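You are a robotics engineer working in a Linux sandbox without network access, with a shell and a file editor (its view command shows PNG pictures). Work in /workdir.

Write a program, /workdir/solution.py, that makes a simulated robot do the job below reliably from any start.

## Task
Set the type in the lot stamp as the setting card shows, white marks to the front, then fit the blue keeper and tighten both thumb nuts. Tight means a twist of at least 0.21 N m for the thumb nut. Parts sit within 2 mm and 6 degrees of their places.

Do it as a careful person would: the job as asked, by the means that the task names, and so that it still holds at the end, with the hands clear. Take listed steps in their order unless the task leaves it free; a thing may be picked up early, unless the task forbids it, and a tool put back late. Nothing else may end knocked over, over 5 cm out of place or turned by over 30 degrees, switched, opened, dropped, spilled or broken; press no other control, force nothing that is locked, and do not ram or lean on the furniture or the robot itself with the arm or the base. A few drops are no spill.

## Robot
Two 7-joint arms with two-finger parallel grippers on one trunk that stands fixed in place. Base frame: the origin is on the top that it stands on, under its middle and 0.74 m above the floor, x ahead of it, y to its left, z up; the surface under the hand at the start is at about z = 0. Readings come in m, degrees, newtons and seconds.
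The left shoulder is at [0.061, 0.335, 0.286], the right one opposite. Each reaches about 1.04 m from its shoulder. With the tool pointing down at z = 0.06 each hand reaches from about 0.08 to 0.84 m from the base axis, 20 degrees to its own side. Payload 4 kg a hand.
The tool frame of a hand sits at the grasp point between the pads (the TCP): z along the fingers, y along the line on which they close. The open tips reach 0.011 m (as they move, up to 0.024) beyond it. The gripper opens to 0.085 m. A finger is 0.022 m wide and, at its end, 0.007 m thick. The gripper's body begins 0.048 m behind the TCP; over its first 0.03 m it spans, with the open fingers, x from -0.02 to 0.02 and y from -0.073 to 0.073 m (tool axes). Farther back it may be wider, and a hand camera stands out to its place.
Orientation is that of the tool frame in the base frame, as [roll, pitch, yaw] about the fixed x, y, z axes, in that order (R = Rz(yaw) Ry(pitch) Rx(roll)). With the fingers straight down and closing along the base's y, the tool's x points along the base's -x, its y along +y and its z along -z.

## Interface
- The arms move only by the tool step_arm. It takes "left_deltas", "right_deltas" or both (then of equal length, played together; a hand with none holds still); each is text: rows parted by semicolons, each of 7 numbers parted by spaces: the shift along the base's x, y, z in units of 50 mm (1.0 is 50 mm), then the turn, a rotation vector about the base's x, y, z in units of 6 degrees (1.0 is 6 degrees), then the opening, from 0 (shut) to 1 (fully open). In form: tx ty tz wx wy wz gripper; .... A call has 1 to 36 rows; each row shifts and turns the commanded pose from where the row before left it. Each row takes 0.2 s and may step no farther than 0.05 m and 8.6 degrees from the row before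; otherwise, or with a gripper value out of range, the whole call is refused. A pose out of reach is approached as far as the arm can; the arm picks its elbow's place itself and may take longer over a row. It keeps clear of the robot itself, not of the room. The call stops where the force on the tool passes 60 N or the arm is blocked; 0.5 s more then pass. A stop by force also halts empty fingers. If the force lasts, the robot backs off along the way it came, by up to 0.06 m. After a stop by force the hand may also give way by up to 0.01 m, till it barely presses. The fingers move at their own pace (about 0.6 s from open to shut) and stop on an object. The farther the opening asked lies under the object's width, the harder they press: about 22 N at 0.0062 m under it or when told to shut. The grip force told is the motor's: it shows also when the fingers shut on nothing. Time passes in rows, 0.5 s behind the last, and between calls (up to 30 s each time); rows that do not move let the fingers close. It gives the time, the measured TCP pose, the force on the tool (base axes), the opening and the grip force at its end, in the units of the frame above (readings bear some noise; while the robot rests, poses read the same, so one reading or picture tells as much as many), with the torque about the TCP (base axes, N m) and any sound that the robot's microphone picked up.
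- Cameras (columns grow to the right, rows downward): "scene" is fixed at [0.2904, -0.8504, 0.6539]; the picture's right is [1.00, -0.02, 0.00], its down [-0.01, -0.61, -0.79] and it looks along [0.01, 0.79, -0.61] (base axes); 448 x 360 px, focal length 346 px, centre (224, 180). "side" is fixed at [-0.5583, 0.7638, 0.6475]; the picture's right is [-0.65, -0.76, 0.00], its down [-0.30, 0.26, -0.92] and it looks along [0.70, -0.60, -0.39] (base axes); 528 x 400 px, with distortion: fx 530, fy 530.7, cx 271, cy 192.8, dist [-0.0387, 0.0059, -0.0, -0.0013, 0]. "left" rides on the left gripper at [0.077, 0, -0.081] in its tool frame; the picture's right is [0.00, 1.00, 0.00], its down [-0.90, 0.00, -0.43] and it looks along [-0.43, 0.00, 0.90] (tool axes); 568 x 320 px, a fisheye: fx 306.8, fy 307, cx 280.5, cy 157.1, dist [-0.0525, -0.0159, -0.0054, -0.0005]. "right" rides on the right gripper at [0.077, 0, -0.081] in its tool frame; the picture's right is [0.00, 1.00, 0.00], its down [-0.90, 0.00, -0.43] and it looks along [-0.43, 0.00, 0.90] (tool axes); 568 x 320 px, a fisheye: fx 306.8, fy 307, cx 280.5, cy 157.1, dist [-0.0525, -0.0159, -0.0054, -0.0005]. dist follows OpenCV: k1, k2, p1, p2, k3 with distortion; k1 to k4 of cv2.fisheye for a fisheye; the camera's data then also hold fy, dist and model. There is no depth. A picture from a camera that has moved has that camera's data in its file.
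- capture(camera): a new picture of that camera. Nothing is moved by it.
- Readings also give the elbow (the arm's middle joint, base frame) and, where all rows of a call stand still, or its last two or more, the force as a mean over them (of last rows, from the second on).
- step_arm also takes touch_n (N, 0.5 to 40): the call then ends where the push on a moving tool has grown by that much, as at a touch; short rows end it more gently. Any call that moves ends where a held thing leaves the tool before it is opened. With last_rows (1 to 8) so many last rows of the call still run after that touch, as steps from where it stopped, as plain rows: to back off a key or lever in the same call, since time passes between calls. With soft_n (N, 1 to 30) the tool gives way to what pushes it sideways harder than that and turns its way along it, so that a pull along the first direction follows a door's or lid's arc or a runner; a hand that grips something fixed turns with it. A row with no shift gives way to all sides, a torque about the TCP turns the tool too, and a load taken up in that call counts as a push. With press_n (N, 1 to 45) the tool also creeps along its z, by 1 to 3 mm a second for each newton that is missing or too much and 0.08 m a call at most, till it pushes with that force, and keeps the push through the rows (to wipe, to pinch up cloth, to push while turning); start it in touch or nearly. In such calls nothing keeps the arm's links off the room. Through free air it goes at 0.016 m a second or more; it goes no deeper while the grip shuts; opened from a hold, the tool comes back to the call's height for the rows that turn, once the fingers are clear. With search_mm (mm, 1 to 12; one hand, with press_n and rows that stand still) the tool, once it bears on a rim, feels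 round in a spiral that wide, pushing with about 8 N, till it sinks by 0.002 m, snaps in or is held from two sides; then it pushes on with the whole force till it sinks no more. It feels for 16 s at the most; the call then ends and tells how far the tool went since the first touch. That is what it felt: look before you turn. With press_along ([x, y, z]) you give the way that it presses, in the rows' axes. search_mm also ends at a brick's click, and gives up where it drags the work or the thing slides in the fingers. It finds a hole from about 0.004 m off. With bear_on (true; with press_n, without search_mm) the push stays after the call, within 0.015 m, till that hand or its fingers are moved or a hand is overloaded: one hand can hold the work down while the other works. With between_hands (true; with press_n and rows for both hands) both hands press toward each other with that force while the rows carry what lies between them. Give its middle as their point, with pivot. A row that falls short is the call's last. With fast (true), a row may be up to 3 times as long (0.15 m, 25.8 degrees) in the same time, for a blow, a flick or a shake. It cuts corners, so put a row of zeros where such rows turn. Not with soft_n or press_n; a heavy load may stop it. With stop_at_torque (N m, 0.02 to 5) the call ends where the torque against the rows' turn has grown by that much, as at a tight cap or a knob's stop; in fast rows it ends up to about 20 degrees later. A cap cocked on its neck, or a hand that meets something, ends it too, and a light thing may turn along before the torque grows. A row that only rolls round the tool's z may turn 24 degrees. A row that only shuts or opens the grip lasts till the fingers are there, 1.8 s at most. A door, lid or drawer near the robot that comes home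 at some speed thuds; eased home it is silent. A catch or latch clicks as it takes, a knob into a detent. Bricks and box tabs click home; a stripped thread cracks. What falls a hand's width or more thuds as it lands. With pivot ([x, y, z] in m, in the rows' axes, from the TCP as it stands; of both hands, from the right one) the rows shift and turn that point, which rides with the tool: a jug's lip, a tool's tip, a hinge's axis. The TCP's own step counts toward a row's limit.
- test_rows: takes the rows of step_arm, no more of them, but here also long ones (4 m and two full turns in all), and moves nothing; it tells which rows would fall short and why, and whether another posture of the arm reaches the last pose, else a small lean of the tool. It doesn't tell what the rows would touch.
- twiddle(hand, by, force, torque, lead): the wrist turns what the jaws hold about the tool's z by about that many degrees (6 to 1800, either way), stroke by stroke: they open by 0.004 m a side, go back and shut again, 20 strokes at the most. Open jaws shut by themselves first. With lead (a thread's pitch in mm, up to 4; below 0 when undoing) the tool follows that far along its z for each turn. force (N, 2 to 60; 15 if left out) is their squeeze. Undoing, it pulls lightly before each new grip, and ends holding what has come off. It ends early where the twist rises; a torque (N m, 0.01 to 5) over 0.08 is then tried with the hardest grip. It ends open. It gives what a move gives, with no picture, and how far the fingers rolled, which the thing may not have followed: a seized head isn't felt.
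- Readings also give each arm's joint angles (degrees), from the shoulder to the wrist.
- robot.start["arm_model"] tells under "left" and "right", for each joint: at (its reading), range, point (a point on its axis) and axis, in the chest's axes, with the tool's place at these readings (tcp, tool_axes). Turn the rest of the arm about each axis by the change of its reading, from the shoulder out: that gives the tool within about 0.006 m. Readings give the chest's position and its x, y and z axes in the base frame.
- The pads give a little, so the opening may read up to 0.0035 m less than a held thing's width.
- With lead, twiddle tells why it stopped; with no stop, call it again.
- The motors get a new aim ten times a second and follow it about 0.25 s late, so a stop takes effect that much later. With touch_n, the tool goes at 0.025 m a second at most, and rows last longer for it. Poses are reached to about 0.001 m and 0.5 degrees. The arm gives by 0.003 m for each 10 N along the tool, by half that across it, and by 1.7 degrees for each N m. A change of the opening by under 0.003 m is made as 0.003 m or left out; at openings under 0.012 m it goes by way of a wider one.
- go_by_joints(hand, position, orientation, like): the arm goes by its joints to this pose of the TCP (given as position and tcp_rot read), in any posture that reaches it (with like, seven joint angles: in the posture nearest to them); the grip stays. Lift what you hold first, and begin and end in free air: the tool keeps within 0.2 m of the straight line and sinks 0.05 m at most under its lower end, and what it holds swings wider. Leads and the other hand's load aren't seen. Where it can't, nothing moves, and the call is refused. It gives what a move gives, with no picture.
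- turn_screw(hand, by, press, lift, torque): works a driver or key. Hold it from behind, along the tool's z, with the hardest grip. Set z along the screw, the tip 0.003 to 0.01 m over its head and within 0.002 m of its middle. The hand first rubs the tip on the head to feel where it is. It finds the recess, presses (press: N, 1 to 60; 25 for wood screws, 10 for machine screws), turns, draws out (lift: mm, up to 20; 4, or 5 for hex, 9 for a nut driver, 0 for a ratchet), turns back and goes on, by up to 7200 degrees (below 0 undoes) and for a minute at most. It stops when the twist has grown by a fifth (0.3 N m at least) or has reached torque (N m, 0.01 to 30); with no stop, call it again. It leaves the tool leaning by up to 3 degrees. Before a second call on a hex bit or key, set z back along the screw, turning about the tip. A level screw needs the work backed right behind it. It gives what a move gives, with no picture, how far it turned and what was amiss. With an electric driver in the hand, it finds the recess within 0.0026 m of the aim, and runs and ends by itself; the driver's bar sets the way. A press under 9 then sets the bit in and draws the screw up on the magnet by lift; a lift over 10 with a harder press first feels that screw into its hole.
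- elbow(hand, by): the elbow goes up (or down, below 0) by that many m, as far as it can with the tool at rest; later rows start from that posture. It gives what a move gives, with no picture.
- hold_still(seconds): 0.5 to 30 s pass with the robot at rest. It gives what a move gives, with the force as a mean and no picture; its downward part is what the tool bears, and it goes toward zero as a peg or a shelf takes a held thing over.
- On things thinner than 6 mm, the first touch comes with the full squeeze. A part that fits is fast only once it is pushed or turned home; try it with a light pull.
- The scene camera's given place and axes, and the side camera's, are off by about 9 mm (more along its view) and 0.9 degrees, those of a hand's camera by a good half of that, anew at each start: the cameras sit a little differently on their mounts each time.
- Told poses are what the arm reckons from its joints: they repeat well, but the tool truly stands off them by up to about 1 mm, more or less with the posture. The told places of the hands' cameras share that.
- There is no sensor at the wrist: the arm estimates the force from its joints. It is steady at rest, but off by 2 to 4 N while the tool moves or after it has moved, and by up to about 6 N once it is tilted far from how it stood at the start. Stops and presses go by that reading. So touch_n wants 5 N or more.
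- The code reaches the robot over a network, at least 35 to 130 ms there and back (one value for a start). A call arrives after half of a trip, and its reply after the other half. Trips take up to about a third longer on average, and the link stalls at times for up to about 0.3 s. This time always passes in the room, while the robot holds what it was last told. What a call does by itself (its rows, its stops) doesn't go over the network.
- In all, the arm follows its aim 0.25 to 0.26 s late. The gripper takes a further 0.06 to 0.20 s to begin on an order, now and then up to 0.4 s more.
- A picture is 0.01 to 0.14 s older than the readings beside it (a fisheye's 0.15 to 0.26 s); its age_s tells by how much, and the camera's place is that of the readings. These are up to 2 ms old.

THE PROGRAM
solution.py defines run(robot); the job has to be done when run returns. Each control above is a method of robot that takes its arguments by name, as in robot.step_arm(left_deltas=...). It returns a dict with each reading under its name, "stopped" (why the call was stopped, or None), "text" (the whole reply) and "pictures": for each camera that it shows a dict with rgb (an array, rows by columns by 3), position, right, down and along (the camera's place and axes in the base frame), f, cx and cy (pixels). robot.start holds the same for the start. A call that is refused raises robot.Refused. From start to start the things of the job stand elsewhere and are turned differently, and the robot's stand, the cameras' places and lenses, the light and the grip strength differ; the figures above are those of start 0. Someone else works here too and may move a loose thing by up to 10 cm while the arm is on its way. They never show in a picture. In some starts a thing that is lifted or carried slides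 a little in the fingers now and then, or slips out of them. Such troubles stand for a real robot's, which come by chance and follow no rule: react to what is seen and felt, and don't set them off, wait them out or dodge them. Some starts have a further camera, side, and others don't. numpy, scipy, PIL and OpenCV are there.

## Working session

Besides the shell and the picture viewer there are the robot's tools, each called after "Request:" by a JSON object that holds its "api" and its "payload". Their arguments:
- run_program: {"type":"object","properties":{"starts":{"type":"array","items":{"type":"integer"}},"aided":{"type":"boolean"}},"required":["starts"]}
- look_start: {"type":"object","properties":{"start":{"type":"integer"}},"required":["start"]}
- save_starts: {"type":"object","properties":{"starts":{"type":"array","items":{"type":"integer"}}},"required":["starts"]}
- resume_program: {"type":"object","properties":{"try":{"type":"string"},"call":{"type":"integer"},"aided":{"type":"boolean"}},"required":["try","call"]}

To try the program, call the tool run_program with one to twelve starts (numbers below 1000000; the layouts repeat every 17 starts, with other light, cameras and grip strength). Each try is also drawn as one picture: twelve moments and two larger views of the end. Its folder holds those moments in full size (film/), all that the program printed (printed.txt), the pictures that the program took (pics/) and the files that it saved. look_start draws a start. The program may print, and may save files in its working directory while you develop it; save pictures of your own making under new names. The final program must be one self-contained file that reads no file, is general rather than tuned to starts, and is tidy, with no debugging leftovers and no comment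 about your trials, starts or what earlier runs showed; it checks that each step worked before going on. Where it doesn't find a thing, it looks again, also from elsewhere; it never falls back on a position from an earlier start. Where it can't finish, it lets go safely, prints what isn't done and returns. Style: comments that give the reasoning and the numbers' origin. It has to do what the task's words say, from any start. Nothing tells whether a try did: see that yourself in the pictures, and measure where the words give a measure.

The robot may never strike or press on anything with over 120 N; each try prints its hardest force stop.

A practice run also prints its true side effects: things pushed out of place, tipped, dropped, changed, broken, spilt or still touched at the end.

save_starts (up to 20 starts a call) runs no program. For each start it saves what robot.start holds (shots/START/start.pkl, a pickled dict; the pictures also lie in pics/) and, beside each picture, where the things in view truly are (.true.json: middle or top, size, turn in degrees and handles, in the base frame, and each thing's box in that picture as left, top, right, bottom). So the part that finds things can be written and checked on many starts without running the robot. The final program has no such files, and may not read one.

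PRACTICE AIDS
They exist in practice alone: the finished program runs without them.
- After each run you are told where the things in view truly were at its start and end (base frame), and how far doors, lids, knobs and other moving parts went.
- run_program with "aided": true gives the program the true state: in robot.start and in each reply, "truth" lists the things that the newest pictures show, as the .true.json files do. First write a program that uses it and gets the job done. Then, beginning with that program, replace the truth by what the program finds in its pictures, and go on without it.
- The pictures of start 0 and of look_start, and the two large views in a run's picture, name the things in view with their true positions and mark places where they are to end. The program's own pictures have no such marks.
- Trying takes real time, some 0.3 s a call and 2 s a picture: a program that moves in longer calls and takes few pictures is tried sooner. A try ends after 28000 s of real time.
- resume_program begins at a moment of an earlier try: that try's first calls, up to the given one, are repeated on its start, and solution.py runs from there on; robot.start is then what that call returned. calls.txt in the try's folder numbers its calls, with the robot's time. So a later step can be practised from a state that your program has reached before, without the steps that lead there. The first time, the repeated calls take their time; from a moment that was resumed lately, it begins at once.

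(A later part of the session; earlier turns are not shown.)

```bash
cd /workdir; cat src/00_head.py src/10_geometry.py src/20_vision.py
```

```text
"""Set the lot stamp: type and spacers as the card shows, then keeper and thumb nuts."""

import collections
import functools
import heapq
import itertools

import cv2
import numpy as np
from numpy.linalg import norm
from scipy.optimize import linear_sum_assignment
from scipy.spatial.transform import Rotation


class Trouble(Exception):
    """A step did not work; the caller may try another way."""


# --------------------------------------------------------------------------
# Poses: 4 x 4 matrices, lengths in metres, angles in degrees
# --------------------------------------------------------------------------

X, Y, Z = np.eye(3)


def pose(position=(0, 0, 0), rotation=np.eye(3)):
    result = np.eye(4)
    result[:3, :3], result[:3, 3] = rotation, position
    return result


def shift(x=0.0, y=0.0, z=0.0):
    return pose((x, y, z))


def rotation_of(vector):
    return cv2.Rodrigues(np.asarray(vector, float))[0]


def turn(axis, degrees):
    return pose(rotation=rotation_of(np.radians(degrees) * np.asarray(axis, float)))


def nudge(six):
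    """The pose made of a shift and a rotation vector (radians)."""
    return pose(six[:3], rotation_of(six[3:6]))


def inverse(frame):
    return pose(-frame[:3, 3] @ frame[:3, :3], frame[:3, :3].T)


def carry(frame, points):
    """Points given in a frame, expressed in that frame's parent."""
    return np.asarray(points, float) @ frame[:3, :3].T + frame[:3, 3]


def difference(start, end):
    """Shift and rotation vector, in the parent's axes, that lead from start to end."""
    spin = Rotation.from_matrix(end[:3, :3] @ start[:3, :3].T).as_rotvec()
    return end[:3, 3] - start[:3, 3], spin


def advance(start, move, spin):
    return pose(start[:3, 3] + move, rotation_of(spin) @ start[:3, :3])


def between(start, end, stride, swing):
    """Poses on the straight way to end, at most stride metres and swing degrees apart."""
    move, spin = difference(start, end)
    count = int(np.ceil(max(norm(move) / stride, np.degrees(norm(spin)) / swing, 1e-6)))
    return [advance(start, move * k / count, spin * k / count) for k in range(1, count + 1)]


def levelled(frame, z=0.0):
    """The upright pose at height z with this frame's place and heading."""
    return flat(*frame[:2, 3], heading(frame), z)


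def at_height(frame, z):
    return shift(z=z - frame[2, 3]) @ frame


def heading(frame):
    return np.degrees(np.arctan2(frame[1, 0], frame[0, 0]))


def lean(frame):
    """Angle between a frame's z and the vertical."""
    return np.degrees(np.arccos(np.clip(frame[2, 2], -1, 1)))


def flat(x, y, yaw=0.0, z=0.0):
    return shift(x, y, z) @ turn(Z, yaw)


def apart(one, other):
    """The distance between two frames as seen from above."""
    return norm(one[:2, 3] - other[:2, 3])


# Turns an upright frame into a tool that points down, its camera on the +x side.
DOWN = turn(X, 180)


class Shape:
    """A rigid thing: solids that collide and hide, and edges that pictures show."""

    def __init__(self, boxes=(), posts=(), lines=(), rings=(), spacing=0.003):
        """boxes: (low corner, high corner); posts: upright cylinders (x, y, radius,
        bottom, top); lines: (end, end); rings: level circles (x, y, z, radius)."""
        self.boxes = [(np.array(low, float), np.array(high, float)) for low, high in boxes]
        self.posts = list(posts)
        points, tangents = [np.zeros((0, 3))], [np.zeros((0, 3))]
        for a, b in lines:
            a, b = np.array(a, float), np.array(b, float)
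            length = norm(b - a)
            # Stay off the corners, where two edges blur into one another.
            end = min(0.0015 / length, 0.5)
            steps = np.linspace(end, 1 - end, max(1, round(length / spacing)))
            points.append(a + steps[:, None] * (b - a))
            tangents.append(np.tile((b - a) / length, (len(steps), 1)))
        for x, y, z, radius in rings:
            angle = np.linspace(0, 2 * np.pi, max(12, round(6.3 * radius / spacing)), False)
            cos, sin = np.cos(angle), np.sin(angle)
            points.append(np.column_stack([x + radius * cos, y + radius * sin, z + 0 * cos]))
            tangents.append(np.column_stack([-sin, cos, 0 * cos]))
        self.points, self.tangents = np.vstack(points), np.vstack(tangents)
        self.hulls = self.solids()
        self.corners = np.vstack(self.hulls)
        self.middle = (self.corners.min(0) + self.corners.max(0)) / 2
        self.radius = norm(self.corners - self.middle, axis=1).max()

    def core(self):
        """Points that lie over 2.5 mm deep inside the solids."""
        low, high = self.corners.min(0) + 0.003, self.corners.max(0) - 0.003
        grid = np.array(list(itertools.product(*map(np.arange, low, high, [0.0035] * 3))))
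        return grid[self.distance(grid) < -0.0025]

    def span(self, frame):
        """The lowest and the highest level that the shape reaches at frame."""
        levels = carry(frame, self.corners)[:, 2]
        return levels.min(), levels.max()

    def distance(self, points):
        """Signed distance of points (own frame) from the solids."""
        best = np.full(points.shape[:-1], np.inf)
        gaps = [np.maximum(low - points, points - high) for low, high in self.boxes]
        for x, y, radius, bottom, top in self.posts:
            outward = np.hypot(points[..., 0] - x, points[..., 1] - y) - radius
            upward = np.maximum(bottom - points[..., 2], points[..., 2] - top)
            gaps.append(np.stack([outward, upward], -1))
        for gap in gaps:
            outside = norm(np.maximum(gap, 0), axis=-1)
            best = np.minimum(best, outside + np.minimum(gap.max(-1), 0))
        return best

    def hides(self, eye, points, grow):
        """Which points (own frame) lie behind the solids, grown by so much, seen from eye."""
        ray = points - eye + 1e-12
        hidden = np.zeros(len(points), bool)
        for low, high in self.boxes:
            a, b = (low - grow - eye) / ray, (high + grow - eye) / ray
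            enter, leave = np.minimum(a, b).max(1), np.maximum(a, b).min(1)
            hidden |= (enter < leave) & (enter < 1) & (leave > 0)
        for x, y, radius, bottom, top in self.posts:
            offset = eye[:2] - (x, y)
            square = (ray[:, :2] ** 2).sum(1)
            middle = -(ray[:, :2] @ offset) / square
            half = np.sqrt(np.maximum(
                middle ** 2 - (offset @ offset - (radius + grow) ** 2) / square, 0))
            a, b = (bottom - grow - eye[2]) / ray[:, 2], (top + grow - eye[2]) / ray[:, 2]
            enter = np.maximum(middle - half, np.minimum(a, b))
            leave = np.minimum(middle + half, np.maximum(a, b))
            hidden |= (enter < leave) & (enter < 1) & (leave > 0)
        return hidden

    def solids(self):
        """For each solid, points whose convex hull it is."""
        circle = np.linspace(0, 2 * np.pi, 16, False)
        return ([np.array(list(itertools.product(*zip(low, high)))) for low, high in self.boxes]
                + [np.array([(x + radius * np.cos(a), y + radius * np.sin(a), z)
                             for a in circle for z in (bottom, top)])
                   for x, y, radius, bottom, top in self.posts])


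def block(length, width, bottom, top, x=0.0, y=0.0):
    return (x - length / 2, y - width / 2, bottom), (x + length / 2, y + width / 2, top)


def rectangle(length, width, z, x=0.0, y=0.0):
    corners = [(x + a * length / 2, y + b * width / 2, z)
               for a, b in ((-1, -1), (1, -1), (1, 1), (-1, 1))]
    return list(zip(corners, corners[1:] + corners[:1]))


def uprights(length, width, bottom, top):
    return [((x, y, bottom), (x, y, top))
            for x in (-length / 2, length / 2) for y in (-width / 2, width / 2)]


# --------------------------------------------------------------------------
# The parts. Their sizes were measured by fitting these outlines to hand-camera
# pictures. Each frame has its origin under the part's middle, x along the row
# of type from pocket 1 to pocket 12, y to the back and z up.
# --------------------------------------------------------------------------

CHASE_TOP, BOSS_TOP, STUD_TOP, POCKET_FLOOR = 0.0326, 0.046, 0.066, 0.020
POCKETS = (np.arange(12) - 5.5) * 0.017
STUDS = (-0.122, 0.122)
CHASE_SOLIDS = dict(
    boxes=[block(0.280, 0.056, 0, CHASE_TOP)],
    posts=[post for x in STUDS
           for post in ((x, 0, 0.0125, 0, BOSS_TOP), (x, 0, 0.004, 0, STUD_TOP))])
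CHASE_OUTLINE = Shape(**CHASE_SOLIDS, lines=rectangle(0.280, 0.056, CHASE_TOP), spacing=0.004)
FULL_CHASE = Shape(**CHASE_SOLIDS, lines=rectangle(0.280, 0.056, CHASE_TOP),
                   rings=[(x, 0, *ring) for x in STUDS
                          for ring in ((BOSS_TOP, 0.0125), (STUD_TOP, 0.004))])
CHASE = Shape(
    **CHASE_SOLIDS,
    lines=rectangle(0.280, 0.056, CHASE_TOP)
    + [line for x in POCKETS for line in rectangle(0.0148, 0.0208, CHASE_TOP, x)],
    rings=[(x, 0, BOSS_TOP, 0.0125) for x in STUDS])

SHANK = (0.014, 0.020, 0.026)       # of type and spacers: along the row, across it, height
HEAD_WIDTH = 0.015


def slug(height):
    """A piece of type or a spacer: a shank with two shoulders and a narrower head."""
    thick, wide, shoulder = SHANK
    half = [(wide / 2, 0), (wide / 2, shoulder), (HEAD_WIDTH / 2, shoulder),
            (HEAD_WIDTH / 2, height)]
    profile = half + [(-y, z) for y, z in half[::-1]]
    lines = [((-thick / 2, y, z), (thick / 2, y, z)) for y, z in profile]
    lines += [((x, *a), (x, *b)) for a, b in zip(profile, profile[1:] + profile[:1])
              for x in (-thick / 2, thick / 2)]
    return Shape([block(thick, wide, 0, shoulder), block(thick, HEAD_WIDTH, 0, height)],
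                 lines=lines, spacing=0.0015)


TYPE_HEIGHT, SPACER_HEIGHT = 0.038, 0.034
TYPE, SPACER = slug(TYPE_HEIGHT), slug(SPACER_HEIGHT)

HOLDER_FLOOR, HOLDER_TOP = 0.008, 0.016
HOLDER_SEATS = (np.arange(5) - 2) * 0.042
HOLDER = Shape([block(0.206, 0.040, 0, HOLDER_TOP)], spacing=0.004,
               lines=rectangle(0.206, 0.040, HOLDER_TOP) + rectangle(0.206, 0.040, 0))

KEEPER_WIDTH, KEEPER_THICK = 0.044, 0.008
KEEPER_TOP = BOSS_TOP + KEEPER_THICK


def plate(bottom):
    """The keeper: a bar with a slot for the heads of the type and a hole for each stud."""
    top = bottom + KEEPER_THICK
    return Shape([block(0.276, 0.0135, bottom, top, y=y) for y in (-0.01525, 0.01525)]
                 + [block(0.0345, KEEPER_WIDTH, bottom, top, x=x) for x in (-0.12075, 0.12075)],
                 lines=[line for z in (bottom, top) for line
                        in rectangle(0.276, KEEPER_WIDTH, z) + rectangle(0.207, 0.017, z)],
                 rings=[(x, 0, top, 0.0052) for x in STUDS])


KEEPER, COVERED_CHASE = plate(0), plate(BOSS_TOP)

# What shows of a stud once the keeper is on: its end, and the hole that it comes out of.
STUD_END = Shape(posts=[(0, 0, 0.004, KEEPER_TOP, STUD_TOP - 0.0004),
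                        (0, 0, 0.005, KEEPER_TOP, KEEPER_TOP)])

# The nut is a knurled disc on a collar, and takes to the thread only with the collar down.
NUT_WIDTH, NUT_HEIGHT, COLLAR = 0.028, 0.016, 0.004
NUT = Shape(posts=[(0, 0, NUT_WIDTH / 2, COLLAR, NUT_HEIGHT), (0, 0, 0.008, 0, NUT_HEIGHT)],
            rings=[(0, 0, *ring) for ring in (
                (0, 0.0044), (0, 0.008), (COLLAR, 0.008), (COLLAR, 0.0134),
                (NUT_HEIGHT, 0.0134), (NUT_HEIGHT, 0.0049))], spacing=0.002)
UPTURNED = shift(z=NUT_HEIGHT) @ turn(X, 180)

# The heights at which a part can rest flat: bench, holder, chase and the tops of set type.
LEVELS = np.array([0, HOLDER_FLOOR, HOLDER_TOP, POCKET_FLOOR, CHASE_TOP, BOSS_TOP,
                   KEEPER_TOP, POCKET_FLOOR + TYPE_HEIGHT + 0.001])

# The card leans back by 30 degrees. Its frame has its origin in the middle of the lower
# edge, y up the sheet and z out of it; the solid takes in the prop behind it.
CARD_STANCE = shift(z=0.0057) @ turn(X, 60)
CELLS, CELL_SIZE = (np.arange(12) - 5.5) * 0.0327, (0.0305, 0.044)
FRONT_ROW, MIRRORED_ROW = 0.081, 0.177
CARD = Shape([block(0.420, 0.306, -0.17, 0, y=0.147)], spacing=0.008,
             lines=rectangle(0.420, 0.300, 0, y=0.150)
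             + [line for x, y in itertools.product(CELLS, (FRONT_ROW, MIRRORED_ROW))
                for line in rectangle(*CELL_SIZE, 0, x, y)])


class Thing:
    """A shape at a pose in the base frame."""

    def __init__(self, shape, frame, name=""):
        self.shape, self.frame, self.name = shape, frame, name
        self.glyph = None       # of a piece of type: its sign, as the card prints it,
        self.face = None        # its face, as seen between the fingers,
        self.tumbled = False    # and whether its front has yet to be found
        self.set_aside = False  # whether it has been put on a free spot for a better grasp

    @property
    def middle(self):
        return carry(self.frame, self.shape.middle)

    def distance(self, points):
        return self.shape.distance(carry(inverse(self.frame), points))

    def hides(self, eye, points, grow):
        back = inverse(self.frame)
        return self.shape.hides(carry(back, eye), carry(back, points), grow)


# --------------------------------------------------------------------------
# The gripper, in its tool frame
# --------------------------------------------------------------------------

FULL_OPENING = 0.085


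def tip_reach(opening):
    """How far the fingertips reach past the TCP: 11 mm when open, 24 mm when shut,
    on the arc of a 62 mm link."""
    return 0.024 - 0.062 + np.sqrt(0.062 ** 2 - (opening / 2 - 0.0045) ** 2)


def finger_boxes(opening):
    """Pad, finger back and linkage on either side, as (low corner, high corner)."""
    tip, gap = tip_reach(opening), opening / 2
    one_side = [((-0.011, gap, tip - 0.038), (0.011, gap + 0.007, tip)),
                ((-0.008, gap + 0.004, tip - 0.040), (0.008, gap + 0.014, tip - 0.012)),
                ((-0.018, gap, -0.060), (0.018, gap + 0.036, tip - 0.034))]
    return one_side + [((low[0], -high[1], low[2]), (high[0], -low[1], high[2]))
                       for low, high in one_side]


def box_points(low, high, spacing):
    """Points all over a box's surface."""
    axes = [np.linspace(a, b, int(np.ceil((b - a) / spacing)) + 1) for a, b in zip(low, high)]
    grid = np.array(list(itertools.product(*axes)))
    return grid[(np.isclose(grid, low) | np.isclose(grid, high)).any(1)]


# The rest of the hand, as the side camera shows it, with about 5 mm to spare: knuckle
# housing, camera block, cable block, the wrist's own camera and the wrist.
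HAND_BODY = np.vstack(
    [box_points(low, high, 0.013) for low, high in (
        ((-0.025, -0.065, -0.080), (0.025, 0.065, -0.045)),
        ((0.050, -0.025, -0.122), (0.107, 0.025, -0.072)),
        ((-0.063, -0.020, -0.125), (-0.040, 0.020, -0.070)),
        ((0.040, -0.050, -0.175), (0.085, 0.050, -0.135)))]
    + [[(0.048 * np.cos(a), 0.048 * np.sin(a), z) for a in np.linspace(0, 2 * np.pi, 20, False)]
< truncated lines 355-650 >
...ocal[0] / view.eye[2]),) * 2)
        for chase in (thing for thing in known if thing.shape is CHASE):
            light -= silhouette(view, chase) * (cv2.morphologyEx(light, cv2.MORPH_CLOSE, span) - 0.4)
        # Its flanks are near black, and take their hue from what is beside them.
        share = np.maximum(grey * ramp(light, 0.2, -0.4), ramp(view.light, -1.0, -1.5))
        image = ((2 * share - 1) * view.clear).astype(np.float32)
    for thing in known:
        if COLOURS.get(thing.shape) == COLOURS[shape]:
            image[(cv2.dilate(silhouette(view, thing), np.ones((3, 3))) > 0) & (image > 0)] = 0
    return image


def short_things(view, image):
    """An image without what is over 70 mm long, like the bench's edge: no small part is."""
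    half = int(0.035 * view.focal[0] / view.eye[2])
    long = np.zeros_like(image)
    for angle in np.radians(range(0, 180, 12)):
        end = np.round(half * np.array([np.cos(angle), np.sin(angle)])).astype(int)
        stick = cv2.line(np.zeros((2 * half + 1,) * 2, np.uint8), half - end, half + end, 1)
        long = np.maximum(long, cv2.dilate(cv2.erode(image, stick), stick[::-1, ::-1]))
    return image - long


def blobs(views, images, points, others):
    """At each point, how clearly the images show a patch of a small part's size there."""
    total, count = 0, 0.4
    for view, image in zip(views, images):
        scale = view.focal[0] / view.eye[2]
        fine, coarse = (cv2.GaussianBlur(image, (0, 0), size * scale) for size in (0.005, 0.014))
        trust = view.sees(points, others) * (view.eye[2] / norm(points - view.eye, axis=1)) ** 2
        total, count = total + trust * view.paint(points, fine - coarse), count + trust
    return total / count


def lattice(middle, reach, step, levels):
    steps = np.arange(-reach, reach + step / 2, step)
    return np.stack(np.meshgrid(middle[0] + steps, middle[1] + steps, levels), -1).reshape(-1, 3)


def match(shape, frames, moves, views, images):
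    """For the shape at each of the frames (which share their middle) shifted by each of the
    moves, by how much the images are stronger within its silhouette than just outside, times the
    root of its area in metres: one that is too large then does as badly as one too small."""
    covers = np.zeros((len(frames), len(moves)))
    middle = carry(frames[0], shape.middle)
    for view, image in zip(views, images):
        scale = view.focal[0] / norm(middle - view.eye)
        centre, places = view.project(middle), view.project(middle + moves)
        half = int(1.3 * scale * shape.radius) + 7
        margin = int(np.abs(places - centre).max()) + 2
        window = cv2.getRectSubPix(image, (2 * (half + margin) + 1,) * 2, tuple(centre))
        for frame, cover in zip(frames, covers):
            stencil = np.zeros((2 * half + 1,) * 2, np.float32)
            for hull in shape.hulls:
                pixels = (view.project(carry(frame, hull)) - centre + half) * 16
                cv2.fillConvexPoly(stencil, cv2.convexHull(pixels.astype(np.int32)), 1, shift=4)
            ring = cv2.dilate(stencil, np.ones((9, 9))) - stencil
            stencil = (stencil / stencil.sum() - ring / ring.sum()) * np.sqrt(stencil.sum())
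            overlap = cv2.matchTemplate(window, stencil, cv2.TM_CCORR)
            cover += sample(overlap, places - centre + margin) / scale / len(views)
    return covers


def stances(shape):
    """The turns in which a part may come to rest, in groups: one for each side that it can lie
    flat on, and a last one in which it needs a prop."""
    if shape is KEEPER:
        # One end on a stud tilts it by 14 degrees; its heading is roughly known.
        return [[turn(Z, yaw) @ turn(Y, pitch) @ turn(X, roll) for yaw in (-4, -2, 0, 2, 4)
                 for pitch in pitches for roll in rolls]
                for pitches, rolls in (([0], [0]), (range(-16, 17, 4), range(-60, 61, 15)))]

    def all_round(tilt, roll, count):
        return [turn(Z, yaw) @ turn(X, tilt) @ turn(Z, roll)
                for yaw in np.linspace(0, 360, count, False)]

    if shape is NUT:
        return [all_round(0, 0, 1), all_round(90, 0, 24), all_round(180, 0, 1),
                [stance for tilt in range(18, 180, 18) for stance in all_round(tilt, 0, 12)]]
    return [*(all_round(*side, 24) for side in ((0, 0), (90, 0), (90, 90), (180, 0))),
            [stance for tilt in range(18, 180, 18) for roll in range(0, 180, 30)
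             for stance in all_round(tilt, roll, round(22 * np.sin(np.radians(tilt))))]]


def is_sunk(part, known):
    """Whether a part would be inside another thing. Chase and holders are open down the middle."""
    for thing in known:
        local = carry(inverse(thing.frame) @ part.frame, part.shape.core)
        solid = (np.abs(local[:, 1]) > SHANK[1] / 2) | (thing.shape not in (CHASE, HOLDER))
        if (solid & (thing.shape.distance(local) < 0)).any():
            return True
    return False


def candidates(shape, place, views, images, known):
    """The poses near a place in which the shape's silhouette fits best, and for each whether it
    needs a prop: many of those that do, and a few for each side and each level top."""
    reach, groups = 0.03 if shape is KEEPER else 0.012, stances(shape)
    for group in groups:
        propped, frames = group is groups[-1], [place @ stance @ shift(*-shape.middle)
                                                for stance in group]
        rises = LEVELS - shape.span(frames[0])[0]
        for heights in ([reach * np.linspace(-1, 1, 11)] if propped
                        else rises[np.abs(rises) < 2 * reach, None]):
            moves = lattice((0, 0), reach, reach / 10, heights)
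            covers = match(shape, frames, moves, views, images)
            parts = (Thing(shape, pose(moves[covers[index].argmax()]) @ frames[index])
                     for index in np.argsort(-covers.max(1)))
            for part in itertools.islice((part for part in parts if not is_sunk(part, known)),
                                         16 if propped else 3):
                yield part, propped


def recognise(shapes, place, views, known):
    """The part near a place (a pose) that best explains the views; how clearly it stands out
    in them (0 to 1); and the support of its outline."""
    images = [appearance(view, shapes[0], known) for view in views]
    if KEEPER not in shapes:
        points = lattice(place[:2, 3], 0.024, 0.003, np.arange(0.006, 0.085, 0.003))
        patches = blobs(views, [np.maximum(image, 0) for image in images], points, ())
        place = pose(points[patches.argmax()])
    results = []
    for shape in shapes:
        for part, propped in candidates(shape, place, views, images, known):
            spread = loose(0.004, 0.004, 0.003 * propped, 10 * propped, 10 * propped, 10)
            part.frame, support = fit(shape, part.frame, views, spread, others=known,
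                                      pivot=pose(part.middle))
            # The small parts show about as much as a square of 25 mm.
            cover = match(shape, [part.frame], np.zeros((1, 3)), views, images)[0, 0] / 0.05
            results.append((part, cover, support, propped))
    most = max([0.1] + [result[1] for result in results])
    # A propped pose has more freedom to fit by chance, so it must do clearly better.
    return max(results, key=lambda r: 2 * r[1] / most + r[2] - 0.12 * r[3],
               default=(None, 0, 0))[:3]


PRINT_STEP = 0.00025    # what a pixel measures in a straightened picture of a face
# Where a piece of type bears its white mark and its mirrored face; z points out of each.
MARK, FACE = shift(0, -SHANK[1] / 2, 0.019) @ turn(X, 90), shift(z=TYPE_HEIGHT + 0.001)


def straighten(view, face, width, height, step=PRINT_STEP, image=None):
    """A flat face (a frame, z out of it) as seen from straight in front."""
    across, up = (step * (np.arange(n) - (n - 1) / 2) for n in (round(width / step),
                                                                round(height / step)))
    grid = np.stack(np.meshgrid(across, -up, [0]), -1)[:, :, 0]
    return view.paint(carry(face, grid), image)


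def card_glyph(view, cell):
    """The white sign in one of the card's cells, cut to its bounds; None for a spacer's cell."""
    size = (CELL_SIZE[0] - 0.004, CELL_SIZE[1] - 0.008, 0.0004)
    if straighten(view, cell, *size, view.shows(BRASS)).mean() > 0:
        return None
    grey = straighten(view, cell, *size).mean(2)
    dark, bright = np.percentile(grey, (20, 98))
    grey = np.clip((grey - dark) / (bright - dark + 1e-6), 0, 1).astype(np.float32)
    count, labels, stats, _ = cv2.connectedComponentsWithStats((grey > 0.5).astype(np.uint8))
    if count < 2:
        raise Trouble("a cell of the card is blank")
    x, y, width, height, _ = stats[1 + stats[1:, 4].argmax()]
    return grey[y:y + height, x:x + width]


def faces(view, face, others=()):
    """How squarely a view shows a face of 10 mm; 0 if that is edge on, turned away or hidden."""
    ray = view.eye - face[:3, 3]
    square = ray @ face[:3, 2] / norm(ray)
    rim = carry(face, lattice((0, 0), 0.005, 0.005, [0.001]))
    return square if square > 0.27 and view.sees(rim, others).all() else 0


def print_match(view, face, sign, height):
    """How well a face shows a sign of that height, -1 to 1. Fonts differ in width, and a
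    slanting view smears the sign and may show it 4 mm off its place."""
    patch, scores = straighten(view, face, 0.018, 0.020).mean(2).astype(np.float32), []
    ray, rows = carry(inverse(face), view.eye), round(height / PRINT_STEP)
    smear = 2 / np.sqrt(1 - (ray[:2] / norm(ray)) ** 2)
    for stretch in (0.8, 0.9, 1.0, 1.1):
        # The template is 12 by 9.5 mm, so that it keeps off the piece's bright surroundings.
        columns = min(round(stretch * rows * sign.shape[1] / sign.shape[0]), 38)
        template = np.zeros((48, 38), np.float32)
        top, left = (48 - rows) // 2, (38 - columns) // 2
        template[top:top + rows, left:left + columns] = cv2.resize(sign, (columns, rows))
        template = cv2.GaussianBlur(template, (0, 0), smear[0], sigmaY=smear[1],
                                    borderType=cv2.BORDER_CONSTANT)
        scores.append(cv2.matchTemplate(patch, template, cv2.TM_CCOEFF_NORMED).max())
    return max(scores)


def resemblance(glyph, frame, views, unseen=None):
    """How well a piece of type at frame shows a sign, -1 to 1. Its mirrored face is seen
    better, but the mark is in the card's own font, so the two count alike. One that no view
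    shows counts as unseen, if that is given."""
    means = []
    for face, sign, height in (frame @ MARK, glyph, 0.0098), (frame @ FACE, glyph[:, ::-1], 0.0117):
        seen = [view for view in views if faces(view, face)]
        weights = [(faces(view, face) / norm(view.eye - face[:3, 3])) ** 2 for view in seen]
        if seen:
            means.append(np.average([print_match(view, face, sign, height) for view in seen],
                                    weights=weights))
        elif unseen is not None:
            means.append(unseen)
    return np.mean(means or 0)


def marking(frame, views, others):
    """Above 0 if a piece of type has its white mark where frame says, below 0 if on the other
    side, 0 if neither side shows. The face cannot tell: some signs look alike both ways."""
    evidence = 0
    for view, way in itertools.product(views, (1, -1)):
        side = frame @ turn(Z, 90 - 90 * way) @ MARK
        mark, ground = (straighten(view, side, *size, image=view.light)
                        for size in ((0.009, 0.010), (0.013, 0.013)))
        # In log brightness a mark stands out by 0.6 to 1.8, the grain of a back by about 0.25.
        contrast = np.percentile(mark, 95) - np.percentile(ground, 10)
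        evidence += way * faces(view, side, others) * np.clip(contrast - 0.55, -0.25, 0.25)
    return evidence


def face_of(view, frame, length=0.012, width=0.013):
    return straighten(view, frame @ FACE, length, width, image=view.light)


def follow_face(face, frame, view):
    """Where a piece of type is that should be at frame, by an earlier picture of its face;
    and how well that matches, up to 1."""
    for _ in range(2):
        scores = cv2.matchTemplate(face_of(view, frame, 0.032, 0.017), face, cv2.TM_CCOEFF_NORMED)
        row, column = np.unravel_index(scores.argmax(), scores.shape) - np.add(scores.shape, -1) / 2
        move = frame[:3, :3] @ (column, -row, 0) * PRINT_STEP
        # In a slanting view a slide downward looks like a shift towards the camera. Parts slide
        # the way their weight pulls, so a marked shift that way is taken for a slide.
        ray = (frame @ FACE)[:3, 3] + move - view.eye
        along = ray * -(move[:2] @ ray[:2]) / (ray[:2] @ ray[:2])
        frame = pose(move + along * (along[2] < -0.0009)) @ frame
    return frame, scores.max()


def find_stud(view, frame):
    """How far a stud is from where a frame under it says; None if that is over 7 mm.
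    Its whole outline against the blue keeper counts, since its top may look like its side."""
    moves = lattice((0, 0), 0.007, 0.00025, [0])
    # The nut in the fingers comes right up to the stud in the picture, and must not count.
    brass = cv2.dilate(view.shows(BRASS), np.ones((3, 3))) > 0
    steel = np.clip(1 - (view.tint / BLUE).real, 0, 1) * ~brass
    cover = match(STUD_END, [frame], moves, [view], [steel.astype(np.float32)])[0]
    # It shows as much as a square of 4 to 6 mm would, the keeper's edges under 3 mm.
    return moves[cover.argmax()] if cover.max() > 0.0033 else None


def darkness(frame, views, others):
    """How dark the flanks of a piece of type at frame are: 1 for black, 0 for the mat's
    brightness. In a picture they have under a third of that, an empty pocket over half."""
    flank = [(SHANK[0] / 2 + 0.0002, y, z) for y in (-0.005, 0, 0.005)
             for z in np.arange(0.003, 0.036, 0.004)]
    light = [np.zeros(0)]
    for view, way in itertools.product(views, (0, 180)):
        side = frame @ turn(Z, way)
        ray = view.eye - side[:3, 3]
        if ray @ side[:3, 0] > 0.25 * norm(ray):
            points = carry(side, flank)
            light.append(view.paint(points, view.light)[view.sees(points, others)])
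    light = np.concatenate(light)
    return 1 - np.exp(np.median(light)) if len(light) > 5 else 1


def likeness(part, frame, views, others=()):
    """How clearly the views show the part at frame, up to 1: standing type by its sign, the
    rest by colour."""
    if part.shape is TYPE and lean(frame) < 25 and not part.tumbled:
        return min(resemblance(part.glyph, frame, views), darkness(frame, views, others))
    points = carry(frame, part.shape.core)
    shares = np.concatenate([
        view.paint(points, appearance(view, part.shape, ()))[view.sees(points, others)]
        for view in views])
    return np.maximum(shares, 0).sum() / max(len(shares), 1)
```

```bash
cd /workdir; tail -n 12 src/10_geometry.py; sed -n 1,290p src/20_vision.py
```

```text
        ((0.040, -0.050, -0.175), (0.085, 0.050, -0.135)))]
    + [[(0.048 * np.cos(a), 0.048 * np.sin(a), z) for a in np.linspace(0, 2 * np.pi, 20, False)]
       for z in np.r_[-0.31:-0.2:0.03, -0.19:-0.07:0.014]])


@functools.lru_cache
def hand_points(opening):
    """Points over the whole hand; close together on the pads, which work in tight places."""
    boxes = finger_boxes(opening)
    return np.vstack([box_points(low, high, spacing)
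                      for (low, high), spacing in zip(boxes, (0.0056, 0.008, 0.013) * 2)]
                     + [HAND_BODY])


# --------------------------------------------------------------------------
# Pictures and outline fitting
# --------------------------------------------------------------------------

# Colours as log(red / green) + i log(blue / green), less the same for the bench's mat:
# that takes out both the light's strength and the camera's cast. Medians over many pictures.
GREY, WOOD, BRASS, BLUE = 0.18 + 0.14j, 0.39 - 0.09j, 0.38 - 0.52j, -0.15 + 0.32j
COLOURS = {TYPE: GREY, SPACER: BRASS, NUT: BRASS, KEEPER: BLUE}


def camera_pose(picture):
    axes = np.column_stack([picture["right"], picture["down"], picture["along"]])
    left, _, right = np.linalg.svd(axes)
    return pose(picture["position"], left @ right)


class View:
    """One picture of a hand camera, with the state of that hand."""

    def __init__(self, picture, arm, opening):
        self.rgb = np.asarray(picture["rgb"], np.float32)
        self.arm, self.opening = arm, opening
        self.told = camera_pose(picture)
        self.tool = self.told @ inverse(arm.mount)
        self.focal = np.array([picture["f"], picture.get("fy", picture["f"])])
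        self.centre = np.array([picture["cx"], picture["cy"]])
        self.warp = np.r_[np.asarray(picture["dist"])[3::-1], 1.0]
        self.clear = self.clear_pixels()
        red, green, blue = cv2.split(np.log(cv2.GaussianBlur(self.rgb, (0, 0), 0.8) + 4))
        tint = red - green + 1j * (blue - green)
        # The mat is the bright one of the green things; the wall behind it is a dark green.
        mat = (tint.real < -0.12) & (tint.imag < -0.02) & (self.clear > 0)
        mat = mat & (green > np.percentile(green[mat], 80) - 0.5) if mat.any() else self.clear > 0
        self.tint = tint - np.median(tint.real[mat]) - 1j * np.median(tint.imag[mat])
        self.light = green - np.median(green[mat])

    @property
    def camera(self):
        return self.told @ self.arm.mount_error

    @property
    def eye(self):
        return self.camera[:3, 3]

    def project(self, points, camera=None):
        """Pixels of points in the base frame, by OpenCV's fisheye model."""
        local = carry(inverse(self.camera if camera is None else camera), points)
        radius = np.hypot(local[..., 0], local[..., 1]) + 1e-12
        # Beyond 80 degrees the model's polynomial would fold back into the picture.
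        angle = np.minimum(np.arctan2(radius, local[..., 2]), 1.4)
        scale = angle * np.polyval(self.warp, angle ** 2) / radius
        return self.centre + self.focal * local[..., :2] * scale[..., None]

    def rays(self, pixels):
        """Unit directions in the base frame of pixels."""
        offset = (np.asarray(pixels, float) - self.centre) / self.focal
        radius = norm(offset, axis=-1) + 1e-12
        angle = radius
        for _ in range(8):
            angle = np.minimum(radius / np.polyval(self.warp, angle ** 2), 1.4)
        local = np.concatenate([offset * (np.sin(angle) / radius)[..., None],
                                np.cos(angle)[..., None]], -1)
        return local @ self.camera[:3, :3].T

    def on_level(self, pixels, z):
        """Where the pixels' rays meet the level plane at height z."""
        rays = self.rays(pixels)
        return self.eye + rays * ((z - self.eye[2]) / np.minimum(rays[..., 2], -1e-3))[..., None]

    def clear_pixels(self):
        """1 where the picture shows the room: not the fingers, the rim or the dark corners."""
        rows, columns = self.rgb.shape[:2]
        mask = np.zeros((rows, columns), np.float32)
        cv2.circle(mask, (round(self.centre[0]), round(self.centre[1])), 290, 1, -1)
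        mask[:3], mask[-3:], mask[:, :3], mask[:, -3:] = 0, 0, 0, 0
        grow = self.arm.mount_doubt
        for low, high in finger_boxes(self.opening):
            corners = Shape([(np.array(low) - grow, np.array(high) + grow)]).corners
            pixels = self.project(carry(self.tool, corners)).round().astype(np.int32)
            cv2.fillConvexPoly(mask, cv2.convexHull(pixels), 0)
        return mask

    def shows(self, colour):
        """For each pixel, from -1 if it is not of that colour to 1 if it is; 0 if hidden."""
        ratio = self.tint / colour
        # Brass and wood lie 40 degrees of hue apart; paper, steel and type all count as grey.
        share = np.clip(1.2 * ratio.real, 0, 1) * (
            np.abs(np.angle(ratio)) < np.radians(30 if colour == GREY else 20))
        if colour == BRASS:
            # A highlight clips its red and green, but leaves it less blue than anything white.
            share[(self.rgb[..., 1] > 235) & (self.tint.imag < -0.05)] = 1
        return ((2 * share - 1) * self.clear).astype(np.float32)

    def sees(self, points, others=()):
        """Which points are in the clear part of the picture and behind none of the others."""
        seen = sample(self.clear, self.project(points), cv2.INTER_NEAREST) > 0
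        for other in others:
            seen &= ~other.hides(self.eye, points, 0.0008)
        return seen

    def paint(self, points, image=None):
        return sample(self.rgb if image is None else image, self.project(points))


def sample(image, pixels, method=cv2.INTER_LINEAR):
    """An image's values at an array of (column, row) pixels; 0 outside it."""
    pixels = np.asarray(pixels, np.float32)
    count = pixels.size // 2
    # OpenCV takes a map of at most 32767 rows and columns.
    table = np.zeros((count // 1024 + 1, 1024, 2), np.float32)
    table.reshape(-1, 2)[:count] = pixels.reshape(-1, 2)
    values = cv2.remap(image, table, None, method)
    values = values.reshape(-1, *image.shape[2:])[:count]
    return values.reshape(*pixels.shape[:-1], *image.shape[2:])


class Edges:
    """The edges of a thing as found in one view, within reach pixels of where they should be."""

    def __init__(self, view, shape, frame, reach, others=()):
        points = carry(frame, shape.points)
        seen = view.sees(points, others)
        seen &= ~Thing(shape, frame).hides(view.eye, points, -0.0001)
        points, tangents = points[seen], shape.tangents[seen] @ frame[:3, :3].T
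        pixels = view.project(points)
        along = view.project(points + 1e-4 * tangents) - pixels
        along /= norm(along, axis=1, keepdims=True) + 1e-12
        normal = np.column_stack([-along[:, 1], along[:, 0]])

        # The colour profile across each edge, averaged over 4 px along it against the grain.
        steps = np.arange(-reach - 1, reach + 1.01, 0.25)
        across = pixels[:, None] + steps[None, :, None] * normal[:, None]
        profile = np.mean([sample(view.rgb, across + k * along[:, None], cv2.INTER_CUBIC)
                           for k in (-1.5, -0.5, 0.5, 1.5)], 0)
        slope, steps = norm(profile[:, 4:] - profile[:, :-4], axis=2), steps[2:-2]
        peaks = np.zeros_like(slope)
        peaks[:, 1:-1] = (slope[:, 1:-1] >= slope[:, :-2]) & (slope[:, 1:-1] > slope[:, 2:])
        # The strongest step wins, with a leaning to the nearer ones.
        merit = slope * peaks * np.exp(-0.5 * (steps / (0.8 * reach)) ** 2)
        index, best = np.arange(len(points)), np.clip(merit.argmax(1), 1, len(steps) - 2)
        before, top, after = (slope[index, best + k] for k in (-1, 0, 1))
        vertex = np.clip(0.5 * (before - after) / (before - 2 * top + after - 1e-9), -1, 1)
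        offset = steps[best] + 0.25 * vertex
        found = (top > 7) & (peaks[index, best] > 0)    # grain makes steps of up to 7 levels

        self.view, self.expected = view, len(points)
        self.points, self.normal = shape.points[seen][found], normal[found]
        self.pixels = pixels[found] + offset[found, None] * self.normal

    def errors(self, frame, camera=None):
        pixels = self.view.project(carry(frame, self.points), camera)
        return ((pixels - self.pixels) * self.normal).sum(1)


def adjust(errors, values, spread, scale):
    """Robust least squares. spread is each value's prior deviation from 0 (0 keeps it fixed);
    errors much above scale pixels count as wrong matches."""
    values, spread = np.array(values, float), np.asarray(spread, float)
    free = np.flatnonzero(spread > 0)
    for _ in range(4):
        base = errors(values)
        slopes = np.column_stack([(errors(values + 1e-6 * np.eye(len(values))[k]) - base) / 1e-6
                                  for k in free])
        weighted = slopes.T / (1 + (base / scale) ** 2)
        prior = 1 / spread[free] ** 2
        values[free] -= np.linalg.solve(weighted @ slopes + np.diag(prior),
                                        weighted @ base + prior * values[free])
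    return values


def loose(x=0.0, y=0.0, z=0.0, roll=0.0, pitch=0.0, yaw=0.0):
    """How far a pose may be off, along and about three axes (metres, degrees)."""
    return np.r_[x, y, z, np.radians([roll, pitch, yaw])]


def support_of(errors, found):
    """The share of the visible edge points that lie within a pixel of an edge in the pictures."""
    return (np.abs(errors) < 1).sum() / max(sum(edges.expected for edges in found), 20)


def fit(shape, frame, views, spread, reaches=(4, 2.5, 1.5, 1.5), others=(), pivot=None):
    """Move a shape onto its edges in the views, about a pivot (a pose; its own frame if left
    out). Gives the new frame and its support."""
    pivot = frame if pivot is None else pivot
    local, change = inverse(pivot) @ frame, np.zeros(6)
    for reach in reaches:
        found = [Edges(view, shape, pivot @ nudge(change) @ local, reach, others)
                 for view in views]

        def errors(values):
            moved = pivot @ nudge(values) @ local
            return np.concatenate([edges.errors(moved) for edges in found])

        change = adjust(errors, change, spread, reach / 4)
    return pivot @ nudge(change) @ local, support_of(errors(change), found)


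def calibrate(arm, chase, views):
    """Find how the arm's camera truly sits on its mount, together with the chase's pose,
    from views of the chase from several sides. Gives that pose and the fit's support."""
    # The mount is told to about 5 mm and half a degree; twice that leaves it free.
    spread = np.r_[loose(0.010, 0.010, 0.015, 1, 1, 1), loose(0.02, 0.02, 0.0002, 0, 0, 5)]
    stages = [(CHASE_OUTLINE, 10), (CHASE_OUTLINE, 5), (CHASE, 3), (CHASE, 2), (CHASE, 1.5)]

    def errors(values):
        return np.concatenate([edges.errors(chase @ nudge(values[6:]),
                                            edges.view.told @ nudge(values)) for edges in found])

    # From over half a pocket off the fit settles on the wrong pockets, so it gets nine starts.
    results = []
    for offset in itertools.product((0, -0.008, 0.008), (0, -0.008, 0.008), [0]):
        drift = np.mean([view.told[:3, :3] @ offset for view in views], 0) @ chase[:3, :3]
        values = np.r_[offset, 0, 0, 0, drift[:2], 0, 0, 0, 0]
        for shape, reach in stages:
            arm.mount_error = nudge(values)
            found = [Edges(view, shape, chase @ nudge(values[6:]), reach) for view in views]
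            values = adjust(errors, values, spread, reach / 4)
        results.append((support_of(errors(values), found), values))
    support, values = max(results, key=lambda result: result[0])
    arm.mount_error = nudge(values)
    return chase @ nudge(values[6:]), support


def find_bars(views, colour, size, level, yaws=range(0, 180, 3), open_back=False):
    """Flat rectangles of a colour and size (length, width) at a level, the clearest first,
    as (contrast, frame); contrast is 1 for a whole one with other colours all round it.
    With open_back the colour may go on behind the rectangle."""
    cell, rim = 0.004, 0.016
    (length, width), origin = size, np.array([-0.2, -0.9])
    grid = origin + cell * np.stack(np.meshgrid(np.arange(300), np.arange(450)), -1)
    points = np.dstack([grid, np.full(grid.shape[:2], level)])
    total, weight = 0, 0.1
    for view in views:
        # Steep, near views are sharper, and less is hidden in them.
        trust = norm(points - view.eye, axis=2) ** -4
        total = total + trust * view.paint(points, view.shows(colour))
        weight = weight + trust * view.paint(points, view.clear)
    plan = (total / weight).astype(np.float32)

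    steps = cell * np.arange(-round(length / cell / 2) - 8, round(length / cell / 2) + 9)
    offsets = steps[None] + 1j * steps[:, None]
    contrasts = []
    for yaw in yaws:
        local = offsets * np.exp(-1j * np.radians(yaw))
        outside = np.maximum(np.abs(local.real) - length / 2, np.abs(local.imag) - width / 2)
        inside = np.clip(0.5 - outside / cell, 0, 1)
        ring = (outside > cell) & (outside < rim + cell) & ((local.imag < 0) | (not open_back))
        contrasts.append(cv2.filter2D(plan, -1, inside / inside.sum() - ring / ring.sum()) / 2)
    best, angle = np.max(contrasts, 0), np.argmax(contrasts, 0)
    bars = []
    while best.max() > 0.3 and len(bars) < 6:
        peak = np.unravel_index(best.argmax(), best.shape)
        bars.append((best[peak], flat(*grid[peak], yaws[angle[peak]])))
        local = np.abs(carry(inverse(bars[-1][1]), points))
        best[(local[..., 0] < 0.8 * length) & (local[..., 1] < width)] = 0
    return bars


def ramp(values, zero, one):
    return np.clip((values - zero) / (one - zero), 0, 1)


def silhouette(view, thing):
    """1 where a view shows a thing. The fisheye bends its edges, so they are taken in bits."""
    mask = np.zeros_like(view.light)
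    for hull in thing.shape.hulls:
        points = carry(thing.frame, np.linspace(hull[:, None], hull[None], 5).reshape(-1, 3))
        cv2.fillConvexPoly(mask, cv2.convexHull(view.project(points).round().astype(np.int32)), 1)
    return mask


def appearance(view, shape, known):
    """For each pixel, from -1 to 1, how much it looks like a part of this shape; 0 where that
    cannot be told, as on the known things of that colour."""
    image = view.shows(COLOURS[shape])
    if shape is TYPE:
        # Red over blue is 0.5 for wood, and green is 0.17 weaker in grey than in the mat.
        grey = (ramp(np.abs(view.tint.real - view.tint.imag), 0.35, 0.2)
                * ramp(view.tint.real + view.tint.imag, 0.1, 0.24))
        # Type is darker than paper, once its white signs are taken out. The chase's steel is
        # bright or dull with the way it is seen, so on that it is the contrast that counts.
        light = cv2.morphologyEx(view.light, cv2.MORPH_OPEN,
                                 cv2.getStructuringElement(cv2.MORPH_ELLIPSE, (9, 9)))
        span = np.ones((int(0.035 * view.focal[0] / view.eye[2]),) * 2)
        for chase in (thing for thing in known if thing.shape is CHASE):
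            light -= silhouette(view, chase) * (cv2.morphologyEx(light, cv2.MORPH_CLOSE, span) - 0.4)
        # Its flanks are near black, and take their hue from what is beside them.
        share = np.maximum(grey * ramp(light, 0.2, -0.4), ramp(view.light, -1.0, -1.5))
```

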